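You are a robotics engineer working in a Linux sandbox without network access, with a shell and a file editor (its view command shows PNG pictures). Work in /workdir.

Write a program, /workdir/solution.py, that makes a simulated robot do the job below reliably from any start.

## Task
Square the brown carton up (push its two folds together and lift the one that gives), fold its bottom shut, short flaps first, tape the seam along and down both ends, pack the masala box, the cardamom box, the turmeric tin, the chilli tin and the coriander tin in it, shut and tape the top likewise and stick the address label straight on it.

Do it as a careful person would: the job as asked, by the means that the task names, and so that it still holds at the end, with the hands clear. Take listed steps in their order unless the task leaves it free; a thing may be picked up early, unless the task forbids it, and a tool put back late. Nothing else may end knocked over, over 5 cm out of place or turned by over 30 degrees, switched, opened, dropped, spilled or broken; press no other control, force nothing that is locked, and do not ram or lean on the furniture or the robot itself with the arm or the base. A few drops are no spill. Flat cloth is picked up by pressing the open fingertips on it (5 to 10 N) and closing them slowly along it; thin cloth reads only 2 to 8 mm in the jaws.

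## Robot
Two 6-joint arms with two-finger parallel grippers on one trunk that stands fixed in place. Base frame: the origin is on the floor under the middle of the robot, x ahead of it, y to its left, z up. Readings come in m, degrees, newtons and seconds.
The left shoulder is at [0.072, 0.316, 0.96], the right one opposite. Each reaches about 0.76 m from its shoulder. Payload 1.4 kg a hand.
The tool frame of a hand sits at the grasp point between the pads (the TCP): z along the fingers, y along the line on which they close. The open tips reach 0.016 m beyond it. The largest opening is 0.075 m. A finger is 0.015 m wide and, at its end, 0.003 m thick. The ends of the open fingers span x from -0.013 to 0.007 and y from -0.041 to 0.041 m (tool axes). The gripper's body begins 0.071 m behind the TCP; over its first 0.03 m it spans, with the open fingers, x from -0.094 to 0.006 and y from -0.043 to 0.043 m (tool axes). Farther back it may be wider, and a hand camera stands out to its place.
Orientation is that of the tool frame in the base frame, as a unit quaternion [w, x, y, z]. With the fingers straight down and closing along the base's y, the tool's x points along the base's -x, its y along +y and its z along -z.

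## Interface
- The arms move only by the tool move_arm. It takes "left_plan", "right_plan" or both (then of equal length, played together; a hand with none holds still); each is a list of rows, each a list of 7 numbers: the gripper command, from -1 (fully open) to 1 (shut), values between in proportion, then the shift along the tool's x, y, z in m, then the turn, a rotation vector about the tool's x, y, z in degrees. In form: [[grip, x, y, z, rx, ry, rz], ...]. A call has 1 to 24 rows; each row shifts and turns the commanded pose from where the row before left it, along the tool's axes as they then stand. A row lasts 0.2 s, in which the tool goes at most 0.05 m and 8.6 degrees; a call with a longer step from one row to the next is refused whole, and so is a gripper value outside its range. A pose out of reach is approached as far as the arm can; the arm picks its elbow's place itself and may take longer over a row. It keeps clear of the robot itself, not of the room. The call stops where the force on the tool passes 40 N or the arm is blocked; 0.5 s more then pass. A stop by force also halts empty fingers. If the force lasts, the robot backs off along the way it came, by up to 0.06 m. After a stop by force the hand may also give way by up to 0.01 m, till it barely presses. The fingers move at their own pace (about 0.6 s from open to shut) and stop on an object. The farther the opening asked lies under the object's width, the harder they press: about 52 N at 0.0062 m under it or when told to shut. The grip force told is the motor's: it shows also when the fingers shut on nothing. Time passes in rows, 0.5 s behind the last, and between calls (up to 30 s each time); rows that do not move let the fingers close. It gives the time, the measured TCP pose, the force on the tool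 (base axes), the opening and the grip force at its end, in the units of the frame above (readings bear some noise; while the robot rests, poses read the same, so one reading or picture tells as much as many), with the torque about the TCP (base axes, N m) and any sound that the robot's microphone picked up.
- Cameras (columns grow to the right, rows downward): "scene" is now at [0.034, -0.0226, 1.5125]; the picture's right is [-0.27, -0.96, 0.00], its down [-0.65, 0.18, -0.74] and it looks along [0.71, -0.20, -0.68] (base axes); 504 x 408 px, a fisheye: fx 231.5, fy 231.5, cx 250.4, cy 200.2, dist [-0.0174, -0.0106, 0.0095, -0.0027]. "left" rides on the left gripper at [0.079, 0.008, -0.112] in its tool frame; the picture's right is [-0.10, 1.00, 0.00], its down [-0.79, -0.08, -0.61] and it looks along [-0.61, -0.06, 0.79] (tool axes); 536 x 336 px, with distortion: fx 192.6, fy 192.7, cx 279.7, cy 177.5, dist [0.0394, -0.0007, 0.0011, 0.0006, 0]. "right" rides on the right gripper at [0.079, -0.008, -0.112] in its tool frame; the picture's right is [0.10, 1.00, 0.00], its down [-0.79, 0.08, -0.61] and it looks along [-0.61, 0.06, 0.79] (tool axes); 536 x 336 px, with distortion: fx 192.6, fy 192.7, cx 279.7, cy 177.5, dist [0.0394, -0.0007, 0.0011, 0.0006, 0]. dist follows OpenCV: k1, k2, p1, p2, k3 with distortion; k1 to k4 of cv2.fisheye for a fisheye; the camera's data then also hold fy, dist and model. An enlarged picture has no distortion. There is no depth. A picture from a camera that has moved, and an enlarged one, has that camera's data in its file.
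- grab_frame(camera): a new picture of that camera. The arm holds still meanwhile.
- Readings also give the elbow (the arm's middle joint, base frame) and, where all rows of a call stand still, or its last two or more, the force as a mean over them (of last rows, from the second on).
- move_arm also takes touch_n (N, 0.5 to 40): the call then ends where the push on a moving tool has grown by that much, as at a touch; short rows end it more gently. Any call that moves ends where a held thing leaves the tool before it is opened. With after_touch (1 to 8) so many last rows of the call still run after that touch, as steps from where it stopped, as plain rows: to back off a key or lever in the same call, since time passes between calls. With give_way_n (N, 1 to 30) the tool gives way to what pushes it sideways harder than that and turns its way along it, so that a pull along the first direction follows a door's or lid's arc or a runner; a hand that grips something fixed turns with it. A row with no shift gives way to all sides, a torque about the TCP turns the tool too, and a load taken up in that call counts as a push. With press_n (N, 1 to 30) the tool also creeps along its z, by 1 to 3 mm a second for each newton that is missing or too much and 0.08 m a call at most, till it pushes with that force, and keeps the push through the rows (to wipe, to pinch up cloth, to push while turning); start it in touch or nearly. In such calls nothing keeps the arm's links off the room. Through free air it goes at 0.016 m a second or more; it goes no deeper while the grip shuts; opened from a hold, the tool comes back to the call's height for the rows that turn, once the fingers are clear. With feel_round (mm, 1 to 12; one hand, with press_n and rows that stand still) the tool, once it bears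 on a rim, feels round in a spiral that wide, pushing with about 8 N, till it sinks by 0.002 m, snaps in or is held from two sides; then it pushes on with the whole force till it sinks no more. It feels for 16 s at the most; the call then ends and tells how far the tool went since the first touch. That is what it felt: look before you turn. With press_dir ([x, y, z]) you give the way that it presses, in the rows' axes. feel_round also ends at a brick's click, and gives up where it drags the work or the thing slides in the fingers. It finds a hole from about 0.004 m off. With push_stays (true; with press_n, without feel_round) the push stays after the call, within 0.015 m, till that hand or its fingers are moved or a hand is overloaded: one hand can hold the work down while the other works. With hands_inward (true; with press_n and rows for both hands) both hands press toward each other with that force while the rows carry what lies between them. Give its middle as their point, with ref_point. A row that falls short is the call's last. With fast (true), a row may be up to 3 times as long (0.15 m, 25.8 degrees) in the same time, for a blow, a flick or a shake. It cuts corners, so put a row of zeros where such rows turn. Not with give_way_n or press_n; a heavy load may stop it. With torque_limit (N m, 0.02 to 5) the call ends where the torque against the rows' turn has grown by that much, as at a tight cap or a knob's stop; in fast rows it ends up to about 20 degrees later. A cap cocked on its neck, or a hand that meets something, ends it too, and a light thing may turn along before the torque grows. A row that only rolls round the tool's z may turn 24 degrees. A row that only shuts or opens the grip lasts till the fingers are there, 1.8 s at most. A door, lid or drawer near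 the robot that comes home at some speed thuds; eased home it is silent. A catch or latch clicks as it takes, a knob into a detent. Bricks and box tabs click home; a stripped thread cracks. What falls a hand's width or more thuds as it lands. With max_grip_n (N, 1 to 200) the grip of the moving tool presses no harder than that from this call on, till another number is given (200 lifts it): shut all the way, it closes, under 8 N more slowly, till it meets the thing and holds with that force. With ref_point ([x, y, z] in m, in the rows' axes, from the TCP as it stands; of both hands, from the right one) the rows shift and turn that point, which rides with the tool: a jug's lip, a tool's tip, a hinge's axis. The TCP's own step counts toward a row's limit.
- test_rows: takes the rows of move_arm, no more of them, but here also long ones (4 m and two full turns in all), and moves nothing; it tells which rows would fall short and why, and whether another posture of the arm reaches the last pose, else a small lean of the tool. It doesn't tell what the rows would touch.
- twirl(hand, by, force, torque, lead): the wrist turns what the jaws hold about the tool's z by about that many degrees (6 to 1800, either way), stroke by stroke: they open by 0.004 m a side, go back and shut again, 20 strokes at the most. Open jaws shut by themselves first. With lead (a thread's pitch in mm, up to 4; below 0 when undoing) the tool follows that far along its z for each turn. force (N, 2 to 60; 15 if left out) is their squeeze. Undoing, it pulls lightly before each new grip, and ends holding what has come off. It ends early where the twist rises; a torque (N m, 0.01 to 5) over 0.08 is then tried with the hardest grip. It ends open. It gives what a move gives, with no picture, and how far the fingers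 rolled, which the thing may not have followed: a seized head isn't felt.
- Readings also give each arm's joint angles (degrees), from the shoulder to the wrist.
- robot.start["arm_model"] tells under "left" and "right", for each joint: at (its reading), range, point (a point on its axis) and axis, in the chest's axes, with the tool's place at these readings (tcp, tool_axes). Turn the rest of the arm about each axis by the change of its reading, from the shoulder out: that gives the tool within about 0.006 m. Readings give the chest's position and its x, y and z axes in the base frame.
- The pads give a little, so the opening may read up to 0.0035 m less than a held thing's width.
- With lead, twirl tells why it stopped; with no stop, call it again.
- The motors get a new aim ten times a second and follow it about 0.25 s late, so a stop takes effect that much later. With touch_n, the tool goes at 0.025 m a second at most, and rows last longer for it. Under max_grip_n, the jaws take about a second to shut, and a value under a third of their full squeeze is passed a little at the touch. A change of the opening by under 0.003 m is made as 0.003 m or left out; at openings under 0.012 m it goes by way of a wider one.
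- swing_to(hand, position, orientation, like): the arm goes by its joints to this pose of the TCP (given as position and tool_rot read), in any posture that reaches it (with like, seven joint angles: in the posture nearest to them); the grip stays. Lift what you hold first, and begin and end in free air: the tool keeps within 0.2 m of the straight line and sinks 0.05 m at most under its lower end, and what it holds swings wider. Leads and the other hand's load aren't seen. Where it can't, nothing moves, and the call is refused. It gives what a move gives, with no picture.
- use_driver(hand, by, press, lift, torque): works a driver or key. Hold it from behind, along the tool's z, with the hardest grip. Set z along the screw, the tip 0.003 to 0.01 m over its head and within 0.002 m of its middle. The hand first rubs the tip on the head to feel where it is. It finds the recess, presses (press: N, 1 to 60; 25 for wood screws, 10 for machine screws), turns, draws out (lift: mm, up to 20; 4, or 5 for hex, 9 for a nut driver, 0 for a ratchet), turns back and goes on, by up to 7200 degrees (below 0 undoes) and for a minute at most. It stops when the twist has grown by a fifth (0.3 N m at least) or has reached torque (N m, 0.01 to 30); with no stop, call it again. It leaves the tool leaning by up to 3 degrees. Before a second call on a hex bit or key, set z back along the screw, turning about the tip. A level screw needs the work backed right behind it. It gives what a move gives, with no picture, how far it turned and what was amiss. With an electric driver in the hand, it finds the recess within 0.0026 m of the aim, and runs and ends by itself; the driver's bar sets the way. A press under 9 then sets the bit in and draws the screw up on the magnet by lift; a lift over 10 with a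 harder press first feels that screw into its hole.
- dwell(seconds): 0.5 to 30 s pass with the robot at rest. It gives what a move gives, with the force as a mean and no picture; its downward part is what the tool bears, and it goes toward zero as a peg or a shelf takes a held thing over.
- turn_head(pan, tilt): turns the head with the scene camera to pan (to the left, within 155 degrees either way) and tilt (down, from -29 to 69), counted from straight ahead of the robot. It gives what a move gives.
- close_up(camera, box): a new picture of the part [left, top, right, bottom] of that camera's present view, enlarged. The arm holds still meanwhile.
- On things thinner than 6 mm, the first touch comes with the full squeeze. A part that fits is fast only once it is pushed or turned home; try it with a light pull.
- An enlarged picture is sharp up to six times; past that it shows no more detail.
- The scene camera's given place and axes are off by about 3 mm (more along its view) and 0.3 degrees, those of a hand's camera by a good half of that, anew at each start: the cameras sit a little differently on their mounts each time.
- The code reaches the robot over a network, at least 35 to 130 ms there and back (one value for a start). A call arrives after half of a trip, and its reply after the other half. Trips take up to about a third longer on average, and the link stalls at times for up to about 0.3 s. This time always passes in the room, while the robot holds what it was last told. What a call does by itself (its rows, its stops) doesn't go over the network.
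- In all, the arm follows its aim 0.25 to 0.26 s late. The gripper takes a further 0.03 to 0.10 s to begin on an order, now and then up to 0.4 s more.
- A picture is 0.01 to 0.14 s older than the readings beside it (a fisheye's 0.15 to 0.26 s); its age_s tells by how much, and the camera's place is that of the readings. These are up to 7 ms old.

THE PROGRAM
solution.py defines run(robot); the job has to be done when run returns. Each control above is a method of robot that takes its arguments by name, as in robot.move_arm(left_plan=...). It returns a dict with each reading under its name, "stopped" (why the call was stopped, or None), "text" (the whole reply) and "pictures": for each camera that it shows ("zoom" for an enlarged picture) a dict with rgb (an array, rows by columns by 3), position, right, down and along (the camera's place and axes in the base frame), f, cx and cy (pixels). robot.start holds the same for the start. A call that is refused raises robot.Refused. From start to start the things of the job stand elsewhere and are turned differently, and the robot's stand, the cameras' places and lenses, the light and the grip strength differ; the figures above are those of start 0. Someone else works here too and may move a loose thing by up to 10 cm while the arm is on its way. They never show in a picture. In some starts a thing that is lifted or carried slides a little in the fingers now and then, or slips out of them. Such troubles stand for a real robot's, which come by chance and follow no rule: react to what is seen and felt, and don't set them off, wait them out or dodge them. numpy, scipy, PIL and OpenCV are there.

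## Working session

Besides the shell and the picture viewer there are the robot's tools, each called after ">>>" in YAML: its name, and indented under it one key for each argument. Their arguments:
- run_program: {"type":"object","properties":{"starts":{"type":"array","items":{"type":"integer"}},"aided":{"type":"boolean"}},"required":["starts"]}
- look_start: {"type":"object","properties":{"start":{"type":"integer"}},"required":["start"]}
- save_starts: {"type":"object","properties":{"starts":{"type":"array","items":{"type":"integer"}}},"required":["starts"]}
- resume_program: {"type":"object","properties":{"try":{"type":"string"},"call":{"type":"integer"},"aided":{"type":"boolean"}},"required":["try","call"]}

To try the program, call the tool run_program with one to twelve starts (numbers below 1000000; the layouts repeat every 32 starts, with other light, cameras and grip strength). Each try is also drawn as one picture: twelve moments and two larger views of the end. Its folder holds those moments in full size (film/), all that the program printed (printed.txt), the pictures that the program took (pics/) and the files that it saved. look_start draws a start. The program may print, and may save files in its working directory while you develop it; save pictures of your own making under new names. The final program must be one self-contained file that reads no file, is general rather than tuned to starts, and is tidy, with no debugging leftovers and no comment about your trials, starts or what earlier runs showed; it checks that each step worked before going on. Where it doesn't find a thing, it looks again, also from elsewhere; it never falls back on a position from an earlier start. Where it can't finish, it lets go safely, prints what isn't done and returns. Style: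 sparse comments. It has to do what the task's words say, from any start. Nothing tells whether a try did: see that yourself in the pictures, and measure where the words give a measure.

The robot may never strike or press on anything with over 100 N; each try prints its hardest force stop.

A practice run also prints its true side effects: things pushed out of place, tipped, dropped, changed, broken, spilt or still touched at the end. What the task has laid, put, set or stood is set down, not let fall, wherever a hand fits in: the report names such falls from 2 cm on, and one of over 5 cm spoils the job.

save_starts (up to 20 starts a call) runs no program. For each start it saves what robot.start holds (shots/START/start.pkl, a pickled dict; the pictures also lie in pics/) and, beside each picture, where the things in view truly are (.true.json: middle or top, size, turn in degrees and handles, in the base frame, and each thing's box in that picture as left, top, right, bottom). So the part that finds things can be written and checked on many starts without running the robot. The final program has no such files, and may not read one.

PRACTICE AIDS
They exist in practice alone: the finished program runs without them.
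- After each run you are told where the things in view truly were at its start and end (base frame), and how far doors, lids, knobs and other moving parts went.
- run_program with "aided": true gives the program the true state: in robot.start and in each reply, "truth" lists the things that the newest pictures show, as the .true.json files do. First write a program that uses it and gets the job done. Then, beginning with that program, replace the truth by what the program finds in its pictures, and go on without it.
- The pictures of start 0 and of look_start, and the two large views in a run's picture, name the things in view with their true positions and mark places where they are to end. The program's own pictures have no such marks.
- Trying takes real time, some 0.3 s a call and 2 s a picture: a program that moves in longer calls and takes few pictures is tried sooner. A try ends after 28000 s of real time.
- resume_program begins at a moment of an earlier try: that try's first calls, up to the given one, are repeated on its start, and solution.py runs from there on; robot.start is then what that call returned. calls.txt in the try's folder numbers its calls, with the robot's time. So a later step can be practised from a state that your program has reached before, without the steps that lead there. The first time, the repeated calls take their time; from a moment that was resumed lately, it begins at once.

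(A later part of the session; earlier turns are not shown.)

```bash
cd /workdir/dev; sed -n 1,470p job.py
```

```text
class Failed(Exception):
    pass


BENCH = (0.435, 0.02, 149.0)


class Box:
    """The standing carton: t runs along the seam to the robot's left, n across it away from the robot."""

    def __init__(self, x, y, yaw, rim):
        self.c, self.yaw = vec(x, y, rim), yaw
        self.t = yawed(yaw) @ X
        self.n = np.cross(self.t, Z)

    def at(self, s=0.0, w=0.0, h=0.0):
        return self.c + s * self.t + w * self.n + h * Z

    def local(self, p):
        return (p - self.c) @ np.column_stack([self.t, self.n, Z])

    def block(self, above, around=0.0):
        high = self.c[2] + above - TABLE
        return [(self.at(h=above - high / 2), yawed(self.yaw), vec(LENGTH + around, WIDTH + around, high))]


def slab(pose, size, shift=(0, 0, 0)):
    """The block of a thing that stands on the table."""
    return vec(*pose[:2], TABLE + size[2] / 2) + yawed(pose[2]) @ shift, yawed(pose[2]), np.array(size)


def goods_blocks(name, pose):
    size = GOODS[name][0]
    return [slab(pose, size)] if size is PACKET else [slab((*pose[:2], a), size * (0.92, 0.4, 1)) for a in (0, 45, 90, 135)]


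def fingertip(arm, tip, R, push=None):
    """Waypoint that puts the shut fingers' tip there, pushing with that force."""
    p = tip - 0.016 * R[:, 2]
    return (*((p, R) if push is None else arm.loaded(p, R, (push, tip))), 1)


class Bench(Body):
    """Knows where things are on the table."""

    def __init__(self, robot):
        super().__init__(robot)
        self.goods = {}
        self.gun = self.label = self.flat = None

    def rest(self, *arms):
        for a in arms or (self.L, self.R):
            p = vec(0.0, 0.54 if a is self.L else -0.44, 0.96)
            if np.linalg.norm(a.p - p) > 0.04:
                self.travel({a: (p, down(105 * a.side))})

    def get_clear(self, a):
        a.resync()
        ways = (Z,) if len(a.load) else (Z - a.R[:, 2], Z)
        places = np.array([a.p] + [a.p + d * way for d in (0.04, 0.08, 0.12) for way in ways])
        leant = np.array([a.leant(p, a.R) for p in places])
        k = np.argmax(np.minimum(self.room(a, a.chain.ik(places, leant)[0], a.gap), 0.02))
        if k:
            self.go(a, places[k], leant[k], step=0.02, strict=False)

    def set_down_here(self, a):
        a.resync()
        with suppress(Upset):
            self.go(a, lifted(a.p, TABLE + 0.02), step=0.005, touch_n=12)
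        a.let_go()
        self.go(a, grip=opening(a.gap + 0.025))
        self.get_clear(a)

    def back_off(self):
        """Takes the hands clear; what they carry goes back where it came from."""
        arms = sorted((self.L, self.R), key=lambda a: len(a.load))
        for a in arms:
            a.resync()
        self.move({a: [(None, None, a.grip if len(a.load) else min(a.grip, opening(a.gap + 0.025)))] for a in arms}, strict=False)
        for a in arms:
            for _ in range(3):
                with suppress(Upset):
                    self.get_clear(a)
                    if a.put_back:
                        a.put_back()
                    if not len(a.load):
                        self.rest(a)
                    break
            if a.put_back:
                self.set_down_here(a)

    def persist(self, step, *args, review=lambda: False):
        """Repeats a step that is upset, unless the review then finds it done."""
        for left in (3, 2, 1, 0):
            try:
                return step(*args)
            except Upset as trouble:
                print('UPSET', step.__name__, args[:1], trouble)  #D
                self.back_off()
                if review():
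                    return None
                if not left:
                    raise Failed(str(trouble))

    def attempt(self, step, *args):
        """Runs a step whose outcome is then looked at."""
        try:
            step(*args)
            self.rest()
        except Upset as trouble:
            print('UPSET', step.__name__, trouble)  #D
            self.back_off()

    def until(self, done, failure, step, *args, tries=5):
        for _ in range(tries):
            self.attempt(step, *args)
            if done():
                return
            print('AGAIN', failure)  #D
        raise Failed(failure)

    def without_arms(self, pic, spare=0.008):
        for a in (self.L, self.R):
            centres, radii = a.balls(a.q, a.gap, loaded=False)
            pic.cover(centres[0], radii + spare)
        return pic

    def look(self, at, half=80):
        """An enlarged picture from the head."""
        u = np.clip(self.whole.project(at), half, np.array(self.whole.rgb.shape[1::-1]) - half)
        reply = self.robot.close_up(camera='scene', box=[float(v) for v in (*(u - half), *(u + half))])
        pic = self.without_arms(Picture(reply['pictures']['zoom'], self.whole.blue, self.mount))
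        shot(self, pic, reply)  #D
        return pic

    def glance(self, arm, blue=None):
        reply = self.robot.grab_frame(camera=arm.name)
        pic = Picture(reply['pictures'][arm.name], blue)
        shot(self, pic, reply)  #D
        return pic

    def on_table(self, p):
        x, low, high = self.card
        return self.edge - 0.02 < p[0] < (x - 0.01 if low - 0.02 < p[1] < high + 0.02 else 0.85) and self.ends[0] < p[1] < self.ends[1]

    def survey(self):
        self.blocks['unseen'] = [slab((0.6, 0, 0), (0.8, 1.5, 0.09)), slab((0.8, 0, 0), (0.3, 0.6, 0.3)), slab((0.3, -0.72, 0), (1.5, 0.2, 1))]
        self.take(self.robot.turn_head(pan=0, tilt=58))
        self.persist(self.rest)
        frame = self.robot.grab_frame(camera='scene')['pictures']['scene']
        self.mount = find_mount(self.without_arms(Picture(frame)))
        self.whole = Picture(frame, mount=self.mount)
        shot(self, self.whole)  #D
        self.edge, *self.ends, self.card = find_table(self.whole)
        x, low, high = self.card
        del self.blocks['unseen']
        self.blocks['card'] = [(vec(x, (low + high) / 2, TABLE) + rot(Y, 20) @ (0.06, 0, 0.15), rot(Y, 20), vec(0.12, high - low, 0.3))]
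        upright = self.whole.mask([CORNERS * (0.08, high - low, 0.3) + (x + 0.05, (low + high) / 2, TABLE + 0.15)])
        self.drawings = cv2.dilate(upright & (self.whole.card() > 0.1), np.ones((3, 3), np.uint8))
        self.blocks['wall'] = [slab((0.3, self.ends[0] - 0.12, 0), (1.5, 0.2, 1))]
        print('table', round(self.edge, 3), np.round(self.ends, 3), np.round(self.card, 3), (1000 * self.mount).round(1))  #D
        self.see_goods(*GOODS)
        self.see_tools()
        self.see_flat()
        self.gun_home = self.gun

    def search(self, what, places, find):
        """Looks at one place after the other till find makes something of the picture."""
        for at, half in places:
            self.picture = self.look(vec(*at, TABLE + 0.03), half)
            if (found := find(self.picture)) is not None:
                return found
            for a in (self.L, self.R):
                if not len(a.load) and self.room(a, a.q, a.gap)[0] > 0.01:
                    self.rest(a)
        raise Failed(f'{what} is not to be seen')

    def note(self, name, pose):
        self.goods[name], self.blocks[name] = pose, goods_blocks(name, pose)

    def see_goods(self, *names):
        missing = list(names)

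        def find(pic):
            for name in list(missing):
                if (pose := find_goods(pic, name, lambda p: self.on_table(p) and p[1] > -0.12)) is not None:
                    err(self, name, pose)  #D
                    self.note(name, pose)
                    missing.remove(name)
            return None if missing else True

        self.search('one of the goods', (((0.42, 0.33), 100), ((0.35, 0.5), 65), ((0.6, 0.3), 65), ((0.45, 0.05), 80)), find)

    def note_gun(self, pose):
        self.gun = pose
        self.blocks['gun'] = [slab(pose, (0.112, 0.112, 0.058), (0.037, 0.0085, 0)), slab(pose, (0.14, 0.026, 0.042), (-0.084, -0.0178, 0)),
                              slab(pose, (0.08, 0.05, 0.058), (0.115, -0.038, 0))]

    def see_tools(self):
        def find(pic):
            gun, label = find_gun(pic, self.on_table), find_label(pic, lambda p: self.on_table(p) and p[1] < -0.1)
            if gun is not None and label is not None:
                err(self, 'red tape gun', gun), err(self, 'address label', label)  #D
                self.note_gun(gun)
                self.label = label
                self.blocks['feeder'] = [slab(label, (0.12, 0.118, 0.075), (0.026, 0, 0)), slab(label, (0.114, 0.076, 0.075))]
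                return True

        self.search('the tape gun or the label', (((0.42, -0.35), 85), ((0.45, -0.35), 115)), find)

    def see_flat(self):
        self.flat = self.search('the flat carton', (((0.42, 0.04), 85), ((0.45, 0.04), 115)), lambda pic: find_flat(pic, self.on_table))
        self.tube = vec(*self.flat, 2)
        self.blocks['carton'] = [slab(self.flat, (0.253, 0.37, 0.012))]
        err(self, 'flat', self.flat)  #D


GRASP_Z = TABLE + 0.028


class Handler(Bench):
    """Picks up and sets down the packets and tins with the left hand."""

    def best_pose(self, p, R, cost, gap, ignore, clear=0.012):
        """Index of the cheapest of these left-hand poses that is in reach, also from above, and has room."""
        L = self.L
        q, margin = L.chain.ik(p, R)
        ok = np.flatnonzero(np.minimum(margin, L.margin(p + 0.05 * Z, R)) > 4)
        cost = cost + np.abs(q[:, 5]) * 0.6
        ok = ok[np.argsort(cost[ok])][:400]
        if len(ok):
            room = self.room(L, q[ok], gap, ignore=('table', 'carton', *ignore))
            if room.max() > 0:
                return ok[np.argmin(cost[ok] + 300 * np.maximum(clear - room, 0) + 50 * (room < 0))]

    def grasp(self, name, pitches, rolls=(0,)):
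        """Orientation in which to take it, and its turn against the hand; None if there is none."""
        pose = self.goods[name]
        p = vec(*pose[:2], GRASP_Z)
        if GOODS[name][0] is TIN:
            yaws = [(heading(p - self.L.chain.base) + a, 0) for a in range(-90, 91, 15)]
        else:
            yaws = [(pose[2] + k + a, abs(a) / 7) for k in (0, 180) for a in (0, -11, 11, -22, 22)]
        ways = [(yawed(y) @ rot(Y, -a) @ rot(X, r) @ down(), c + abs(a - pitches[0]) / 10 + abs(r) / 4, a)
                for y, c in yaws for a in pitches for r in rolls]
        R, cost, pitch = (np.array(v) for v in zip(*ways))
        k = self.best_pose(np.tile(p, (len(R), 1)), R, cost, 0.075, (name,))
        return None if k is None else (R[k], pitch[k])

    def pick(self, name, way):
        L, pose = self.L, self.goods[name]
        aim, (R, pitch) = vec(*pose[:2], GRASP_Z), way
        self.travel({L: (aim + 0.055 * Z, R, -1)})
        self.settle(L, within=0.004)
        off, turned = find_goods_near(self.glance(L), name, pose) or (Z, 0)
        across = unit(R[:, 1] * (1, 1, 0))
        print('hover', name, pitch, round(1000 * off @ across), round(1000 * np.linalg.norm(off)), round(turned))  #D
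        if abs(off @ across) > 0.02 or np.linalg.norm(off) > 0.03 or abs(turned) > 15 + pitch / 3:
            raise Upset(f'the {name} has been moved')
        aim = aim + across * (off @ across)
        self.go(L, aim, step=0.014)
        self.go(L, grip=1, max_grip_n=25)
        st(self, 'grip', L)  #D
        if not 0.03 < L.gap < 0.068:
            raise Upset(f'the {name} was missed')
        del self.blocks[name]
        L.load, L.put_back = np.array([[x, 0, 0.004, 0.026] for x in (-0.02, 0.02)]), lambda: self.lay(name, pose, aim, R)
        self.go(L, aim + 0.045 * Z, step=0.025)

    def put(self, p, gap=0.075):
        L = self.L
        self.go(L, p + 0.008 * Z, step=0.014)
        self.go(L, p - np.clip(L.p[2] - L.cp[2], -0.004, 0.008) * Z, step=0.008)
        st(self, 'put', L)  #D
        L.let_go()
        self.go(L, grip=opening(gap))

    def lay(self, name, pose, p, R):
        self.travel({self.L: (p + 0.045 * Z, R)})
        self.settle(self.L, within=0.004)
        self.put(p - 0.001 * Z)
        self.note(name, pose)
        self.go(self.L, p + 0.06 * Z)

    def set_aside(self, name, zones):
        """Moves it to a free place near the left arm that lies in none of the zones."""
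        L = self.L
        old = self.goods[name]
        way = self.grasp(name, range(0, 60, 8), (0, -12, 12))
        if way is None:
            raise Failed(f'the {name} is out of reach')
        spots = np.array([(x, y, GRASP_Z) for x in np.arange(self.edge + 0.045, 0.6, 0.015) for y in np.arange(0.3, self.ends[1] - 0.05, 0.015)])
        size = 0.03 if GOODS[name][0] is TIN else 0.045
        spots = spots[np.min([outside(spots, *k) for k in zones], axis=0) > size + 0.012]
        spare = np.min([np.full(len(spots), 1.0)] + [outside(spots, *k) for n in self.goods if n != name for k in self.blocks[n]], axis=0) - size
        reach = np.linalg.norm((spots - L.chain.base)[:, :2], axis=1)
        cost = 100 * np.maximum(0.04 - spare, 0) + 40 * np.maximum(reach - (0.44 if size < 0.04 else 0.5), 0) + 1e3 * (spare < 0.008)
        cost += 3 * np.linalg.norm(spots[:, :2] - old[:2], axis=1) + 40 * np.maximum(0.27 - reach, 0)
        ahead = heading(np.cross(way[0][:, 1], Z))
        ways = [(spots[k], yawed(y - ahead) @ way[0], cost[k], y) for k in np.argsort(cost)[:40]
                for y in heading(spots[k] - L.chain.base) + vec(0, -20, 20, -40, 40)]
        p, R, cost, yaw = (np.array(v) for v in zip(*ways))
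        if (k := self.best_pose(p, R, cost, 0.075, (name,))) is None:
            raise Failed(f'there is no free place for the {name}')
        self.pick(name, way)
        self.lay(name, vec(*p[k, :2], yaw[k] * (size > 0.04)), p[k], R[k])

    def clear(self, zones):
        for _ in range(12):
            inside = [n for n, pose in self.goods.items() if min(outside(goods_shape(n, pose)[0], *k).min() for k in zones) < -0.004]
            if not inside:
                return
            try:
                self.set_aside(min(inside, key=lambda n: (self.grasp(n, range(0, 60, 8), (0, -12, 12)) is None, -self.goods[n][1])), zones)
            except Upset as trouble:
                print('UPSET', trouble)  #D
                self.back_off()
                self.see_goods(*self.goods)
        raise Failed('the goods could not be moved out of the way')


BENCH_ZONE = slab((0.41, 0.035, 0), (0.42, 0.47, 0.2))


class Squarer(Handler):
    """Makes a standing tube of the flat carton."""

    def flat_goal(self):
        """Where the right hand has room at the fold."""
        x = max(0.385, self.edge + 0.08)
        for y in np.arange(0, 0.16, 0.01):
            q, _ = self.R.chain.ik(vec(x + 0.01, y - 0.21, TABLE + 0.018), rot(X, -4) @ down())
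            if self.room(self.R, q, 0, ignore=('table', 'carton', *GOODS))[0] > 0.016:
                break
        return vec(x, y, 0)

    def flat_zones(self):
        goal = self.flat_goal()
        way = [self.flat + (goal - self.flat) * (min(2 * s, 1), min(2 * s, 1), s) for s in np.linspace(0, 1, 9)]
        return [BENCH_ZONE, slab(goal, (0.15, 0.16, 0.2), (0.04, 0.25, 0)), slab(goal, (0.29, 0.49, 0.2), (0, 0.025, 0)),
                *(slab(pose, (0.28, 0.4, 0.2)) for pose in way)]

    def slide_flat(self):
        """Draws the flat carton in front of the robot, under a fingertip of each hand."""
        arms = (self.L, self.R)
        for _ in range(5):
            self.see_flat()
            off = self.flat_goal() - self.flat
            if -0.025 < off[0] < 0.015 and -0.025 < off[1] < 0.008 and abs(off[2]) < 6:
                return
            self.clear(self.flat_zones())
            by = np.clip(off[2], -42, 42)

            def tip(a, s):
                return lifted(self.flat + off * min(1.6 * s, 1), TABLE + 0.008) + yawed(by * (s - 0.5)) @ vec(-0.03, 0.095 * a.side, 0)

            def press(a, s, h=0.0, force=0.0, draw=0.0):
                push = draw * unit(tip(a, s) - tip(a, s - 0.5) + 1e-6) - force * Z
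                return fingertip(a, tip(a, s) + h * Z, a.leant(tip(a, s) + 0.07 * Z, down()), push)

            self.travel({a: press(a, 0, 0.04) for a in arms})
            self.settle(*arms, within=0.004)
            deep = self.feel({a: press(a, 0) for a in arms}, -Z)
            self.move({a: [press(a, s, -deep[a], 7, 3.5) for s in np.linspace(0, 1, 6)[1:]] for a in arms}, step=0.016, rest=1)
            st(self, 'drawn')  #D
            self.move({a: [press(a, 1, -deep[a], 3), press(a, 1, 0.05)] for a in arms}, step=0.016)
            self.rest()
        raise Failed('the flat carton could not be drawn into reach')

    def see_tube(self, near):
        self.tube = self.search('the carton', ((near[:2] + (0.02, 0.05), 85), (near[:2], 115)),
                                lambda pic: find_tube(pic.ignore(self.whole, self.drawings), near))
        s, c = sincos(self.tube[3])
        self.blocks['carton'] = [slab(self.tube, (0.253, LENGTH + WIDTH * abs(c), WIDTH * s + 0.005), (0, 0.075 - 0.075 * c, 0))]
        err(self, 'tube', self.tube)  #D

    def backstop(self, pose, force, off=0.0, h=0.0):
        """The left fingertip on the table at the fold that stays down."""
        F = yawed(pose[2])
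        tip = vec(*pose[:2], self.floor + h) + F @ vec(0, 0.187 + off, 0)
        return fingertip(self.L, tip, F @ rot(X, -48) @ rot(Y, -5) @ down(), F @ vec(0, -force, -7 * (force > 0)))

    def lift_fold(self, tilt, squeeze):
        """Pushes the folds together and raises the right one."""
        L, R, pose = self.L, self.R, self.flat
        F = yawed(pose[2])
        fold, self.floor = vec(*pose[:2], TABLE) - 0.187 * F[:, 1], TABLE

        def push(force, inward, up, lean, onto=0.0):
            tip = fold + F @ vec(0, inward, up)
            return fingertip(R, tip, R.leant(tip + 0.016 * Z, F @ rot(X, lean) @ rot(Y, -5) @ down()), F @ vec(0, force, -onto))

        def arc(angle, force):
            s, c = sincos(angle)
            return push(force, WIDTH * (1 - c), WIDTH * s - 0.004, 10)

        self.travel({L: self.backstop(pose, 0, 0.018, 0.03), R: push(0, -0.016, 0.04, 6)})
        self.settle(L, R)
        deep = self.feel({L: self.backstop(pose, 0, 0.018), R: push(0, -0.016, 0, tilt)}, -Z)
        self.floor, fold = TABLE - deep[L], fold - deep[R] * Z
        self.move({L: [self.backstop(pose, 7)], R: [push(7, 0, 0, tilt, 3)]}, step=0.006, rest=1)
        print('deep', deep.values()), st(self, 'touch')  #D
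        fold = fold + F[:, 1] * ((R.tip - fold) @ F[:, 1])
        pose = pose + F[:, 1] * ((L.tip - lifted(pose, 0)) @ F[:, 1] - 0.187)
        self.move({L: [self.backstop(pose, f) for f in (14, squeeze, squeeze, squeeze)],
                   R: [push(14, 0, 0.015, tilt), push(squeeze, 0, 0.02, tilt), push(squeeze, 0, 0.022, tilt + 6), push(squeeze, 0, 0.025, tilt + 12)]},
                  step=0.005, turn=2, rest=1, strict=False)
        st(self, 'squeezed'), tr(self, 'now', 'brown carton')  #D
        angles = (22, 38, 55, 72, 88, 72, 55, 40)
        self.move({L: [self.backstop(pose, 6)] * len(angles), R: [arc(a, 8 if k < 2 else 4) for k, a in enumerate(angles)]}, step=0.014)
        tr(self, 'now', 'brown carton')  #D
        self.move({L: [self.backstop(pose, 0, 0.015, 0.004), self.backstop(pose, 0, 0.05, 0.07)], R: [push(0, -0.01, 0.075, 10), push(0, -0.02, 0.16, 10)]}, step=0.02)

    def overbend(self, most):
        """Shears the tube past square, so that it springs back to square."""
        L, R, pose = self.L, self.R, self.tube.copy()
        F = yawed(pose[2])

        def hook(angle, h=0.0, back=0.0, push=(0, 0, 0)):
            s, c = sincos(angle)
            corner = vec(*pose[:2], TABLE) + F @ vec(0, -0.037 - WIDTH * c - back, WIDTH * s + np.interp(angle, (50, 80), (0, 0.0065)) + h)
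            Rh = R.leant(corner + vec(0, 0.02, 0.02), F @ rot(X, np.interp(angle, (70, 110), (30, 20))) @ rot(Y, -10) @ down(), 3)
            ahead, up = Rh[:, 1] @ F[:, 1], Rh[2, 1]
            upper = corner + 0.042 * (ahead + up * min(c / s, up / ahead)) * F[:, 1]
            return (*R.loaded(upper - Rh @ vec(0, 0.021, 0.016), Rh, (F @ push, corner)), opening(0.042))

        start = np.clip(pose[3], 18, 90)
        self.travel({L: self.backstop(pose, 0, 0.025, 0.03), R: hook(start, 0.035, 0.03)})
        self.settle(L, R)
        self.move({L: [self.backstop(pose, 0, 0.02, 0.002), self.backstop(pose, 0, 0, 0.002)], R: [hook(start, 0, 0.03), hook(start, 0, 0.006)]}, step=0.01)
        angles = np.linspace(start, 100, 5)[1:]
        self.move({L: [self.backstop(pose, 3)] * 4, R: [hook(a, push=(0, 3, -np.interp(a, (50, 90), (0, 10)))) for a in angles]}, step=0.014, rest=1)
        st(self, 'hooked'), tr(self, 'now', 'brown carton')  #D
        pose[:3] += F[:, 1] * np.clip((L.tip - lifted(pose, 0)) @ F[:, 1] - 0.187, 0, 0.02)
        self.move({L: [self.backstop(pose, 0, 0.04, 0.03), self.backstop(pose, 0, 0.13, 0.12)]})
        self.rest(L)
        self.move({R: [hook(a, push=(0, 1, -10)) for a in np.linspace(100, most, 5)[1:]]}, step=0.012, rest=8)
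        st(self, 'over', R), tr(self, 'now', 'brown carton')  #D
        self.move({R: [hook(120), hook(100, 0.004), hook(80, 0.01), hook(75, 0.05, 0.03)]}, step=0.016)

    def square(self):
        lifts, bends = [(-4, 23), (-8, 26), (0, 26), (-4, 29), (-4, 26)], [136, 141, 145, 145]
        while lifts and bends:
            if self.tube[3] < 15 or self.tube[3] < 45 and np.linalg.norm((self.tube[:3] - self.flat_goal()) * (1, 1, 0.003)) > 0.06:
                self.persist(self.slide_flat)
                self.clear(self.flat_zones())
                self.attempt(self.lift_fold, *lifts.pop(0))
            else:
                self.clear([slab(self.tube, (0.15, 0.16, 0.2), (0.04, 0.24, 0)), slab(self.tube, (0.29, 0.49, 0.2), (0, 0.025, 0)), BENCH_ZONE])
                self.attempt(self.overbend, bends.pop(0))
            self.see_tube(self.tube)
            if self.tube[3] > 78:
                return
        raise Failed('the carton does not stay square')


ROLLER = vec(0.1425, -0.0505, 0.029)
CARRY_GRIP = (vec(-0.085, -0.0178, 0.026), down())
TAPE_GRIP = (vec(-0.047, -0.0178, 0.027), rot(Y, -15) @ tool(-Z, X))
GRIPS = [(vec(x, -0.0178, 0.026), yawed(a) @ rot(Y, b) @ rot(X, c) @ down())
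         for b in (0, -18, 18, -36, 36) for c in (0, -18, 18) for x in (-0.085, -0.11) for a in (0, 180)]
GUN_BALLS = np.array([(x, -0.0178, 0.029, 0.017) for x in np.linspace(-0.14, -0.03, 6)]
                     + [(0.037 + 0.04 * np.cos(a), 0.0085 + 0.04 * np.sin(a), z, 0.015) for a in np.linspace(0, 6, 12) for z in (0.014, 0.044)]
                     + [(x, y, z, 0.012) for x, y in ((0.1425, -0.0505), (0.12, -0.04), (0.1, -0.03)) for z in (0.011, 0.047)])


def gun_hold(pose, grip, h=0.0):
    return vec(*pose[:2], TABLE + h) + yawed(pose[2]) @ grip[0], yawed(pose[2]) @ grip[1]
```

```bash
cd /workdir/dev; sed -n 470,930p job.py
```

```text
    return vec(*pose[:2], TABLE + h) + yawed(pose[2]) @ grip[0], yawed(pose[2]) @ grip[1]


class Gunner(Squarer):
    """Handles the tape gun with the right hand."""

    def gun_room(self, poses):
        """At 1 the gun lies well on the table and clear of everything."""
        balls = np.array([placed([GUN_BALLS[:, :3]], k)[0] for k in poses])
        spare = [np.min([(outside(balls, *k) - GUN_BALLS[:, 3]).min(1) for k in blocks], axis=0) for blocks in
                 (self.blocks['feeder'] + self.blocks['card'], Box(*BENCH, TABLE + HEIGHT).block(0) + self.blocks['carton'])]
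        return np.min([spare[0] / 0.016, spare[1] / 0.035, (balls[:, 6:, 0].min(1) - self.edge) / 0.012], axis=0)

    def parking(self):
        """A place for the gun, clear of the carton, at which the hand can take it either way round."""
        poses = np.array([(x, y, a) for x in np.arange(0.3, 0.5, 0.015) for y in np.arange(-0.3, -0.12, 0.015) for a in range(-75, -24, 5)])
        holds = [[np.array(v) for v in zip(*(gun_hold(k, grip, h) for k in poses))] for grip in (CARRY_GRIP, TAPE_GRIP) for h in (0, 0.065)]
        margin = np.min([self.R.margin(*hold) for hold in holds], axis=0)
        worth = np.minimum(margin / 6, self.gun_room(poses)).clip(None, 1.5) - np.linalg.norm(poses[:, :2] - (0.37, -0.24), axis=1)
        for k in np.argsort(-worth)[:60]:
            if worth[k] > 0.2 and self.ease(poses[k], (CARRY_GRIP, TAPE_GRIP)).min() > 0.9:
                print('parking', poses[k], worth[k].round(2))  #D
                return poses[k]
        raise Failed('there is no room for the tape gun')

    def take_gun(self, grip):
        R = self.R
        p, Rg = gun_hold(self.gun, grip)
        self.travel({R: (p + 0.06 * Z, Rg, opening(0.056))})
        self.settle(R)
        pic = self.without_arms(self.glance(R), 0.002)
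        seen = find_gun(pic, lambda q: True, [self.gun])
        off = None if seen is None else Rg.T @ (gun_hold(seen, grip)[0] - p)
        print('gun hover', seen is not None and ((1000 * off).round(), round(wrap(seen[2] - self.gun[2]), 1)))  #D
        if off is None or np.linalg.norm(off) > 0.022 or abs(wrap(seen[2] - self.gun[2])) > 12:
            raise Upset('the tape gun has been moved')
        p = p + 0.7 * lifted(Rg @ off, 0)
        self.go(R, p, step=0.012)
        self.go(R, grip=1, max_grip_n=200)
        st(self, 'gun', R)  #D
        if not 0.015 < R.gap < 0.04:
            raise Upset('the tape gun was missed')
        del self.blocks['gun']
        self.hold_gun(grip)
        self.taping, self.tint, R.put_back = grip is TAPE_GRIP, pic.blue, partial(self.lay_gun, self.gun)
        self.red = self.taping and gun_red(self.in_hand())
        self.go(R, p + 0.06 * Z, step=0.02)

    def in_hand(self):
        return self.without_arms(self.glance(self.R, self.tint), 0.002)

    def hold_gun(self, grip):
        self.grip, self.R.load = grip, np.c_[(GUN_BALLS[:, :3] - grip[0]) @ grip[1], GUN_BALLS[:, 3]]

    def gun_slid(self):
        """The hand's camera shows the gun as before, as long as the grip holds."""
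        if self.taping:
            red = gun_red(pic := self.in_hand())
            print('same grip', round((red & self.red).sum() / (red | self.red).sum(), 2))  #D
            if (red & self.red).sum() < 0.7 * (red | self.red).sum():
                self.red = red
                self.hold_gun(find_grip(pic, self.R.p, self.R.R, self.grip))
                return True

    def on_gun(self, points):
        return self.R.p + (points - self.grip[0]) @ self.grip[1] @ self.R.R.T

    def lay_gun(self, pose):
        R = self.R
        self.gun_slid()
        self.travel({R: gun_hold(pose, self.grip, 0.055)})
        if self.gun_slid():
            self.travel({R: gun_hold(pose, self.grip, 0.055)})
        self.settle(R, within=0.003)
        unsure = self.taping and self.grip is not TAPE_GRIP
        self.go(R, *gun_hold(pose, self.grip, -0.001 - 0.01 * unsure), step=0.01, rest=1, strict=False)
        st(self, 'laid', R)  #D
        R.let_go()
        self.go(R, grip=opening(0.056))
        self.note_gun(pose)
        self.go(R, R.p + 0.07 * Z, step=0.025)

    def ease(self, pose, grips):
        """How well each grip takes the gun there: at 1 it has all the reach and room that it needs, below 0 too little."""
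        p, Q = (np.array(v) for v in zip(*(gun_hold(pose, grip, h) for h in (0, 0.06) for grip in grips)))
        q, margin = self.R.chain.ik(p, Q)
        return np.minimum(margin / 3, self.room(self.R, q, 0.056, ignore=('table', 'gun')) / 0.01 + 1).reshape(2, -1).min(0).clip(None, 1)

    def move_gun(self, goal):
        """Takes the gun to the goal or, if no grip does for both places, a part of the way."""
        here = self.ease(self.gun, GRIPS)
        for share in (1, 0.7, 0.4, 0):
            pose = goal if share == 1 else self.free_place(goal[2], share)
            if (ease := np.minimum(here, self.ease(pose, GRIPS))).max() > 0:
                grip = GRIPS[np.argmax(ease > 0.4 * ease.max())]
                print('gun move', self.gun.round(3), pose.round(3), np.argmax(ease > 0.4 * ease.max()), ease[0].round(2), ease.max().round(2))  #D
                self.take_gun(grip)
                return self.lay_gun(pose)
        raise Failed('the tape gun is out of reach')

    def free_place(self, yaw, share):
        yaw = self.gun[2] + share * wrap(yaw - self.gun[2])
        poses = np.array([(x, y, yaw) for x in np.arange(0.3, 0.5, 0.02) for y in np.arange(-0.4, -0.12, 0.02)])
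        return poses[np.argmax(np.minimum(self.gun_room(poses), 1) - np.linalg.norm(poses[:, :2] - self.park[:2], axis=1))]

    def gun_at(self, goal):
        self.rest(self.R)
        self.see_tools()
        return np.linalg.norm(self.gun[:2] - goal[:2]) < 0.015 and abs(wrap(self.gun[2] - goal[2])) < 8

    def bring_gun(self, goal):
        if not self.gun_at(goal):
            self.until(lambda: self.gun_at(goal), 'the tape gun is not in its place', self.move_gun, goal)

    def park_gun(self):
        self.park = self.parking()
        self.bring_gun(self.park)


UPSIDE_RIM, RIM = TABLE + HEIGHT + FLAP, TABLE + HEIGHT + 0.002
WIDE_LOOKS = (((0.45, 0.04), 90), ((0.45, 0.04), 125))


def flap_hold(yaw, pitch):
    """The right hand on a flap that leads off toward yaw, pitched down."""
    F = yawed(yaw) @ rot(Y, pitch)
    z = F @ yawed(35) @ X
    return tool(z, np.cross(z, F[:, 2]))


class Folder(Gunner):
    """Stands the carton up, folds its flaps and turns it over."""

    def see_box(self, rim, flaps, near=None, span=45):
        near = vec(*self.box.c[:2], self.box.yaw) if near is None else np.array(near)
        for _ in range(2):
            pose = self.search('the carton', ((near[:2] + (0.04, 0), 75), (near[:2], 115)),
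                               lambda pic: find_box(pic.ignore(self.whole, self.drawings), near, rim, flaps, span))
            if np.linalg.norm(pose[:2] - near[:2]) < 0.07:
                break
            near[:2] = pose[:2]
        self.note_box(pose, rim)

    def on_box(self, step, *args):
        self.persist(step, *args, review=lambda: self.see_box(self.box.c[2], self.flaps, BENCH, 90))

    def box_at(self, pose, within, degrees):
        return np.linalg.norm(self.box.c[:2] - pose[:2]) < within and abs(wrap(self.box.yaw - pose[2], 180)) < degrees

    def note_box(self, pose, rim):
        self.box, self.shear, self.flaps = Box(*pose[:3], rim), pose[3], pose[4:]
        self.blocks['carton'] = self.box.block(FLAP * sincos(min(abs(self.flaps)))[1], 0.01 - 2 * FLAP * min(sincos(min(self.flaps))[0], 0))
        err(self, 'box', pose)  #D

    def stands(self):
        """Tells whether the tube stands; if not, it notes where it lies."""
        def find(pic):
            score = carton_score(pic.ignore(self.whole, self.drawings)) * pic.free
            standing, lying = find_box(pic, vec(*BENCH), UPSIDE_RIM, (0, 0, 0, 0), 90), find_tube(pic, self.tube)
            worth = [-np.inf if standing is None else pic.total(score, box_shape(standing, UPSIDE_RIM)),
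                     -np.inf if lying is None else pic.total(score, tube_shape(lying))]
            print('stands', np.round(worth), standing if worth[0] > worth[1] else lying)  #D
            return None if max(worth) < 0 else (worth[0] > worth[1], standing, lying)

        stands, standing, lying = self.search('the carton', WIDE_LOOKS, find)
        if stands:
            self.note_box(standing, UPSIDE_RIM)
        else:
            self.see_tube(lying)
        return stands

    def take_flap(self, edge, yaw, pitch):
        R, hold, lying = self.R, flap_hold(yaw, pitch), pitch < 60
        g = edge + 0.014 * (yawed(yaw) @ X if lying else -Z)
        self.travel({R: (g - 0.055 * hold[:, 2], hold, opening(0.05))})
        self.settle(R, within=0.003)
        self.go(R, g + 0.008 * lying * Z, step=0.012)
        self.move({R: [(g + h * lying * pitch / 22 * Z, hold, grip) for h, grip in ((0.013, 0.4), (0.019, 0.9), (0.021, 1))]}, max_grip_n=200, rest=2)
        st(self, 'flap', R), tr(self, 'now', 'brown carton'), print('pitch', pitch)  #D
        if not 0.0008 < R.gap < 0.008:
            raise Upset('the flap was missed')
        return g

    def stand_up(self, edge, yaw, end):
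        """Takes the lying carton by the edge of its upper flap and raises it till it hangs over end."""
        def room(pitch):
            hold = flap_hold(yaw, pitch)
            return self.room(self.R, self.R.chain.ik(edge + 0.008 * Z - 0.03 * hold[:, 2], hold)[0], 0.05, ignore=('carton',))[0]

        low = next((a for a in range(22, 40, 3) if room(a) > 0.014), 40)
        g = self.take_flap(edge, yaw, low)
        top = max(g[2] + 0.07, end[2] + 0.04)
        steps = ((0.1, g[2] + 0.013 + low / 1000, low + 2), (0.35, (g[2] + 2 * top) / 3, max(low + 2, 32)), (0.6, top, 48), (0.85, top, 68), (1, end[2] + 0.012, 88))
        self.move({self.R: [(lifted(g + (end - g) * s, z), flap_hold(yaw + (-25 - yaw) * s, pitch)) for s, z, pitch in steps]}, step=0.016, turn=5)
        st(self, 'hung', self.R), tr(self, 'now', 'brown carton')  #D

    def set_down(self, edge, yaw):
        """Sets the hanging carton down with the held flap's edge there, facing yaw."""
        R, hold = self.R, flap_hold(yaw, 88)
        self.go(R, edge + 0.012 * Z, hold, step=0.016, turn=6)
        self.settle(R, within=0.004)
        self.go(R, edge - 0.016 * Z, step=0.008, touch_n=22, strict=False)
        st(self, 'set', R), tr(self, 'now', 'brown carton')  #D
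        self.go(R, grip=opening(0.04))
        self.blocks['carton'] = Box(*BENCH, edge[2]).block(0, 0.01)
        self.go(R, R.cp - 0.05 * hold[:, 2])
        self.rest()

    def raise_tube(self):
        s, c = sincos(self.tube[3])
        edge = vec(*self.tube[:2], TABLE + 0.002) + yawed(self.tube[2]) @ vec(-HEIGHT / 2 - FLAP, 0.085 - WIDTH * c, WIDTH * s)
        goal = Box(*BENCH, UPSIDE_RIM)
        self.stand_up(edge, self.tube[2], vec(0.44, 0.01, UPSIDE_RIM + FLAP))
        self.set_down(goal.at(-0.01, -WIDTH / 2, FLAP), heading(-goal.n))

    def stand_tube(self):
        self.see_tube(self.tube)
        for _ in range(4):
            if self.tube[3] < 65:
                self.square()
            self.attempt(self.raise_tube)
            if self.stands():
                return
        raise Failed('the carton could not be stood up')

    def fetch_box(self):
        """Carries the standing carton back to its place by one of its flaps."""
        def flaps(box, shear):
            across = yawed(-shear) @ box.n
            return [(box.at(h=FLAP) + s * half, heading(s * out)) for s in (1, -1)
                    for half, out in ((across * WIDTH / 2, box.n), (box.t * LENGTH / 2, np.cross(Z, across)))]

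        def lean(edge, yaw):
            Q = self.R.leant(edge, flap_hold(yaw, 88), 1)
            return np.linalg.norm(turn_between(Q, flap_hold(yaw, 88))) + 90 * (self.R.margin(edge, Q) < 0)

        now, goal = flaps(self.box, self.shear), flaps(Box(*BENCH, self.box.c[2]), self.shear)
        ways = [(a, b) for i, a in enumerate(now) for b in goal[i % 2::2]]
        start, end = min(ways, key=lambda w: lean(*w[0]) + lean(*w[1]) + abs(wrap(w[0][1] - w[1][1])) / 30)
        print('fetch', mm(start[0]), round(start[1]), round(end[1]), round(lean(*start)), round(lean(*end)))  #D
        if lean(*start) + lean(*end) > 35:
            raise Failed('the carton is out of reach')
        grip = self.take_flap(*start, 88)
        self.move({self.R: [(grip + 0.026 * Z,), ((grip + end[0]) / 2 + 0.019 * Z, flap_hold(start[1] + wrap(end[1] - start[1]) / 2, 88))]}, step=0.016, turn=6)
        self.set_down(*end)

    def shear_back(self):
        """Holds both long flaps, carries the tube to its place and bends it a little past square."""
        L, R = self.L, self.R
        rim, past = self.box.c[2], np.clip(0.9 * self.shear + 7 * np.sign(self.shear), -35, 35) * (abs(self.shear) > 2.5)
        now, goal = vec(*self.box.c[:2], self.box.yaw, self.shear), vec(*BENCH, -past)

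        def holds(pose, back=0.0, gap=0.0):
            box = Box(*pose[:3], rim + FLAP - 0.016)
            half = (WIDTH / 2 + 0.001) * yawed(-pose[3]) @ box.n
            hands = {L: (box.c + half, tool(-Z - 0.6 * box.t - 0.1 * box.n, box.t)), R: (box.c - half, flap_hold(box.yaw - 270, 95))}
            return {a: (p - back * Q[:, 2], Q, opening(gap)) for a, (p, Q) in hands.items()}

        self.travel(holds(now, 0.055, 0.045))
        self.settle(L, R, within=0.003)
        self.play(holds(now, 0, 0.045), step=0.014)
        self.play(holds(now), max_grip_n=200)
        st(self, 'both'), tr(self, 'now', 'brown carton')  #D
        if not all(0.0008 < a.gap < 0.008 for a in (L, R)):
            raise Upset('a flap was missed')
        self.play(*(holds(now + (goal - now) * s) for s in (0.25, 0.5, 0.75, 1)), step=0.012, turn=4, rest=3)
        st(self, 'bent'), tr(self, 'now', 'brown carton')  #D
        self.play(holds((*BENCH, 0)), step=0.012, rest=1)
        self.play(holds((*BENCH, 0), 0, 0.035))
        self.blocks['carton'] = Box(*BENCH, rim).block(FLAP, 0.01)
        self.play(holds((*BENCH, 0), 0.055, 0.035))

    def true_tube(self, flaps, slack=1):
        for _ in range(6):
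            if abs(self.shear) < 3.5 * slack and self.box_at(BENCH, 0.015 * slack, 5 * slack):
                return
            self.attempt(self.shear_back if self.box_at(BENCH, 0.07, 28) else self.fetch_box)
            self.see_box(self.box.c[2], flaps, BENCH, 90)
        if abs(self.shear) > 7 * slack or not self.box_at(BENCH, 0.03 * slack, 10 * slack):
            raise Failed('the carton does not stay square and in its place')

    def crease(self, end):
        """Pinches a short flap and tips it in. A mere push would shear the open tube flat."""
        R, wall = self.R, Box(*self.box.at(end * LENGTH / 2)[:2], self.box.yaw - self.shear, UPSIDE_RIM)

        def hold(angle, back=0.0, gap=0.0):
            s, c = sincos(angle)
            along = c * Z - s * end * wall.t
            Q = tool(np.interp(angle, (0, 55), (0.95, 0.7)) * wall.n - along, -wall.n)
            return wall.at(0, 0.005, -0.004) + 0.062 * along - back * Q[:, 2], Q, opening(gap)

        start = self.flaps[int(end < 0)]
        self.travel({R: hold(start, 0.055, 0.045)})
        self.settle(R, within=0.003)
        self.go(R, *hold(start, 0, 0.045), step=0.014)
        self.go(R, grip=1, max_grip_n=200)
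        if not 0.0008 < R.gap < 0.008:
            raise Upset('a flap was missed')
        self.move({R: [hold(a) for a in np.linspace(start, 57, 5)[1:]]}, turn=5, rest=1)
        st(self, 'crease', R), tr(self, 'now', 'brown carton')  #D
        self.move({R: [hold(42), hold(28), hold(28, 0, 0.03)]}, turn=5, rest=1)
        self.go(R, *hold(25, 0.06, 0.03))
        tr(self, 'now', 'brown carton')  #D

    def crease_flaps(self):
        self.true_tube((0, 0, 0, 0), 4)
        for end, flaps in ((1, (20, 0, 0, 0)), (-1, (20, 20, 0, 0))):
            self.flaps[int(end < 0)] = 0
            for _ in range(3):
                self.attempt(self.crease, end)
                self.see_box(UPSIDE_RIM, flaps)
                if self.flaps[int(end < 0)] > 12:
                    break
            else:
                raise Failed('the short flaps do not fold')
        self.true_tube((20, 20, 0, 0))

    def flap_pose(self, arm, short, angle, face=1, force=0.0):
        """The shut fingertips on the flap of that arm's side, from outside (face 1) or from inside."""
        t, n = self.box.t, self.box.n
        inward = -arm.side * (t if short else n)
        aside = np.interp(angle, (0, 45), (0, 0.035)) * (arm.side > 0 and self.box.c[2] == RIM)
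        hinge = self.box.c - (inward * LENGTH / 2 + 0.012 * n if short else inward * WIDTH / 2 + aside * t)
        if short and arm.side > 0:
            R = tool(-Z + np.interp(angle, (30, 120), (0.7, 0.45)) * inward, t)
        elif short:
            R = tool(-Z + np.interp(angle, (-30, 0, 120), (0.95, 0.75, 0.45)) * n, -n)
        else:
            R = tool(-Z + (0.8 * inward - 0.7 * t if arm.side > 0 else 0.6 * inward - 0.1 * t), t)
        s, c = sincos(angle)
        along, normal = s * inward + c * Z, face * (s * Z - c * inward)
        tip = hinge + np.interp(angle, (0, 90), (0.064, 0.053)) * along + 0.006 * normal
        if face * angle < 0:
            tip = hinge + FLAP * along - 0.02 * Z - 0.006 * face * inward
        return fingertip(arm, tip, arm.leant(tip - 0.016 * R[:, 2], R, 2), -force * normal)

    def bar_pose(self, h):
        """The slanted back of the right fingers level over both short flaps."""
        R = rot(self.box.t, -5) @ tool(-Z - 0.79 * self.box.t, -self.box.t)
        return self.box.at(-0.058, -0.027, h) - R @ vec(-0.005, 0, 0.016), R, 1

    def reach_flaps(self, arms, short, angle, face=1):
        goal = {a: self.flap_pose(a, short, angle, face) for a in arms}
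        over = {a: lifted(p, self.box.c[2] + 0.11) for a, (p, R, _) in goal.items()}
        self.travel({a: (over[a], a.leant(over[a], goal[a][1]), 1) for a in arms})
        self.settle(*arms, within=0.004)
        self.move({a: [goal[a]] for a in arms}, step=0.02)

    def sweep(self, arms, short, start, end, face=1, force=0.0):
        angles = np.linspace(start, end, 2 + int(abs(end - start) / 15))[1:]
        self.move({a: [self.flap_pose(a, short, k, face, force) for k in angles] for a in arms}, step=0.016, rest=int(force > 0))

    def rise(self, *arms):
        self.move({a: [(p := lifted(a.cp, self.box.c[2] + 0.11), a.leant(p, a.cR))] for a in arms})

    def fold_short(self):
        arms, start = (self.L, self.R), max(min(self.flaps[:2]) - 15, -65)
        self.reach_flaps(arms, True, start)
        self.sweep(arms, True, start, 125, force=2)
        tr(self, 'now', 'brown carton'), print('short', [self.box.local(a.tip).round(3) for a in arms])  #D
        self.sweep(arms, True, 125, 50)
        self.rise(*arms)
        tr(self, 'now', 'brown carton')  #D

    def press_long(self, start):
        """Presses both long flaps home and lets them spring back."""
        arms = (self.L, self.R)
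        self.sweep(arms, False, start, 75, force=3)
        self.sweep(arms, False, 75, 93, force=7)
        st(self, 'shut'), tr(self, 'now', 'brown carton')  #D
        self.sweep(arms, False, 93, 35)
        self.rise(*arms)
        self.blocks['carton'] = self.box.block(0.055, 0.01)
        self.rest()
        self.see_box(self.box.c[2], (90, 90, 50, 50))

    def nip(self, end):
        """Squeezes a short flap flat against the inside of its wall, so that it springs back level."""
        R, Q = self.R, tool(-Z + 0.45 * self.box.n, -self.box.n)

        def straddle(h, gap=0.06, off=0.0):
            p = self.box.at(end * (LENGTH / 2 + 0.002 + off - gap / 2), 0.005, h) - 0.016 * Q[:, 2]
            return p, R.leant(p, Q, 3), opening(gap)

        self.travel({R: straddle(0.095, off=0.01)})
        self.go(R, *straddle(0.045, off=0.01))
        self.settle(R, within=0.003)
        self.move({R: [straddle(-0.01, off=0.01), straddle(-0.048, off=0.002)]}, step=0.012)
        self.move({R: [straddle(-0.048, gap) for gap in (0.045, 0.03, 0.018, 0.012)]}, max_grip_n=200, rest=2, strict=False)
        self.go(R, grip=opening(0.007), rest=2, strict=False)
        st(self, 'nip', R), tr(self, 'now', 'brown carton')  #D
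        self.move({R: [straddle(-0.045, 0.03), straddle(-0.03, 0.05, 0.004), straddle(0.01, off=0.01), straddle(0.095)]}, step=0.02)
        tr(self, 'now', 'brown carton')  #D

    def fold_long(self):
        arms = (self.L, self.R)
        self.reach_flaps(arms, False, -20)
        self.sweep(arms, False, -20, 45, force=2)
        tr(self, 'now', 'brown carton'), print('long', [self.box.local(a.tip).round(3) for a in arms])  #D
        self.press_long(45)

    def shut_bottom(self):
        """The short flaps have to lie level, or they jam the long ones."""
        self.on_box(self.fold_short)
        self.on_box(self.rest, self.L)
        for end in (-1, 1):
            self.on_box(self.nip, end)
        self.on_box(self.rest)
        self.see_box(UPSIDE_RIM, (90, 90, 0, 0))
        self.true_tube((90, 90, 0, 0))
        self.on_box(self.fold_long)

    def shut_top(self):
        self.on_box(self.fold_short)
        self.on_box(self.fold_long_over)

    def fold_long_over(self):
        """The goods stop the short flaps, so the right hand holds them down while the far flap goes over them."""
        L, R, box = self.L, self.R, self.box
        start = max(min(self.flaps[2:]) - 20, -65)
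        self.reach_flaps((L,), False, start)
        self.travel({R: self.bar_pose(0.1)})
        self.move({R: [self.bar_pose(0.05)]})
        self.settle(R)
        self.move({R: [self.bar_pose(-0.004)]}, step=0.012, rest=1)
        tr(self, 'now', 'brown carton')  #D
        self.sweep((L,), False, start, 54, force=3)
        st(self, 'long'), tr(self, 'now', 'brown carton')  #D
        self.move({R: [self.bar_pose(0.055)]}, step=0.025)
        self.move({R: [self.bar_pose(0.085), self.bar_pose(0.12)], L: [self.flap_pose(L, False, a, 1, 3) for a in (62, 80)]}, step=0.02)
        tr(self, 'now', 'brown carton')  #D
        self.blocks['carton'] = box.block(0.07, 0.01)
        self.reach_flaps((R,), False, start)
        self.sweep((R,), False, start, 60, force=3)
        self.press_long(60)

    def pinch_way(self, arm, tips, inward):
        """The best way to hold the shut fingers while their tip goes along these points on a wall."""
        ways = np.array([tool(-Z + k * inward + j * np.cross(Z, inward), yawed(a) @ X) for k in (0.5, 0.9) for j in (0, -0.7, 0.7) for a in range(0, 360, 30)])
        q, margin = zip(*(arm.chain.ik(tip - 0.016 * ways[:, :, 2], ways) for tip in tips))
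        room = np.minimum(self.room(arm, q[0], 0), self.room(arm, q[-1], 0, ignore=('carton',)))
        return ways[np.argmax(np.minimum(np.min(margin, axis=0), 20) + 1000 * np.minimum(room, 0.012))]

    def steer_box(self, goal, on_the_spot):
        """Slides the closed carton toward the goal between two fingertips. To turn it on the spot, they push near opposite corners."""
        now, rim = vec(*self.box.c[:2], self.box.yaw), self.box.c[2]
        by = vec(*(goal[:2] - now[:2]) * (not on_the_spot), np.clip(wrap(goal[2] - now[2], 180), -65, 65))
        across = 90 if on_the_spot else 90 * round((80 - now[2] - by[2] / 2) / 90)
        across += 180 * (sincos(now[2] + by[2] / 2 + across + 30)[0] < 0)
        half, lever, squeeze = (WIDTH if across % 180 else LENGTH) / 2, 0.075 * np.sign(by[2]) * on_the_spot, 2 if on_the_spot else 8

        def out(arm, s):
            return arm.side * yawed(now[2] + s * by[2] + across) @ X

        def tip(arm, s, off=0.0):
            return lifted(now + s * by, rim - 0.03) + (half + 0.003 + off) * out(arm, s) + lever * np.cross(Z, out(arm, s))

        hands = {a: self.pinch_way(a, [tip(a, 0, 0.02), tip(a, 0.5), tip(a, 1, 0.03)], -out(a, 0.5)) for a in (self.L, self.R)}

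        def pinch(s, off=0.0, force=0.0):
            return {a: fingertip(a, tip(a, s, off), R, -force * out(a, s)) for a, R in hands.items()}
```

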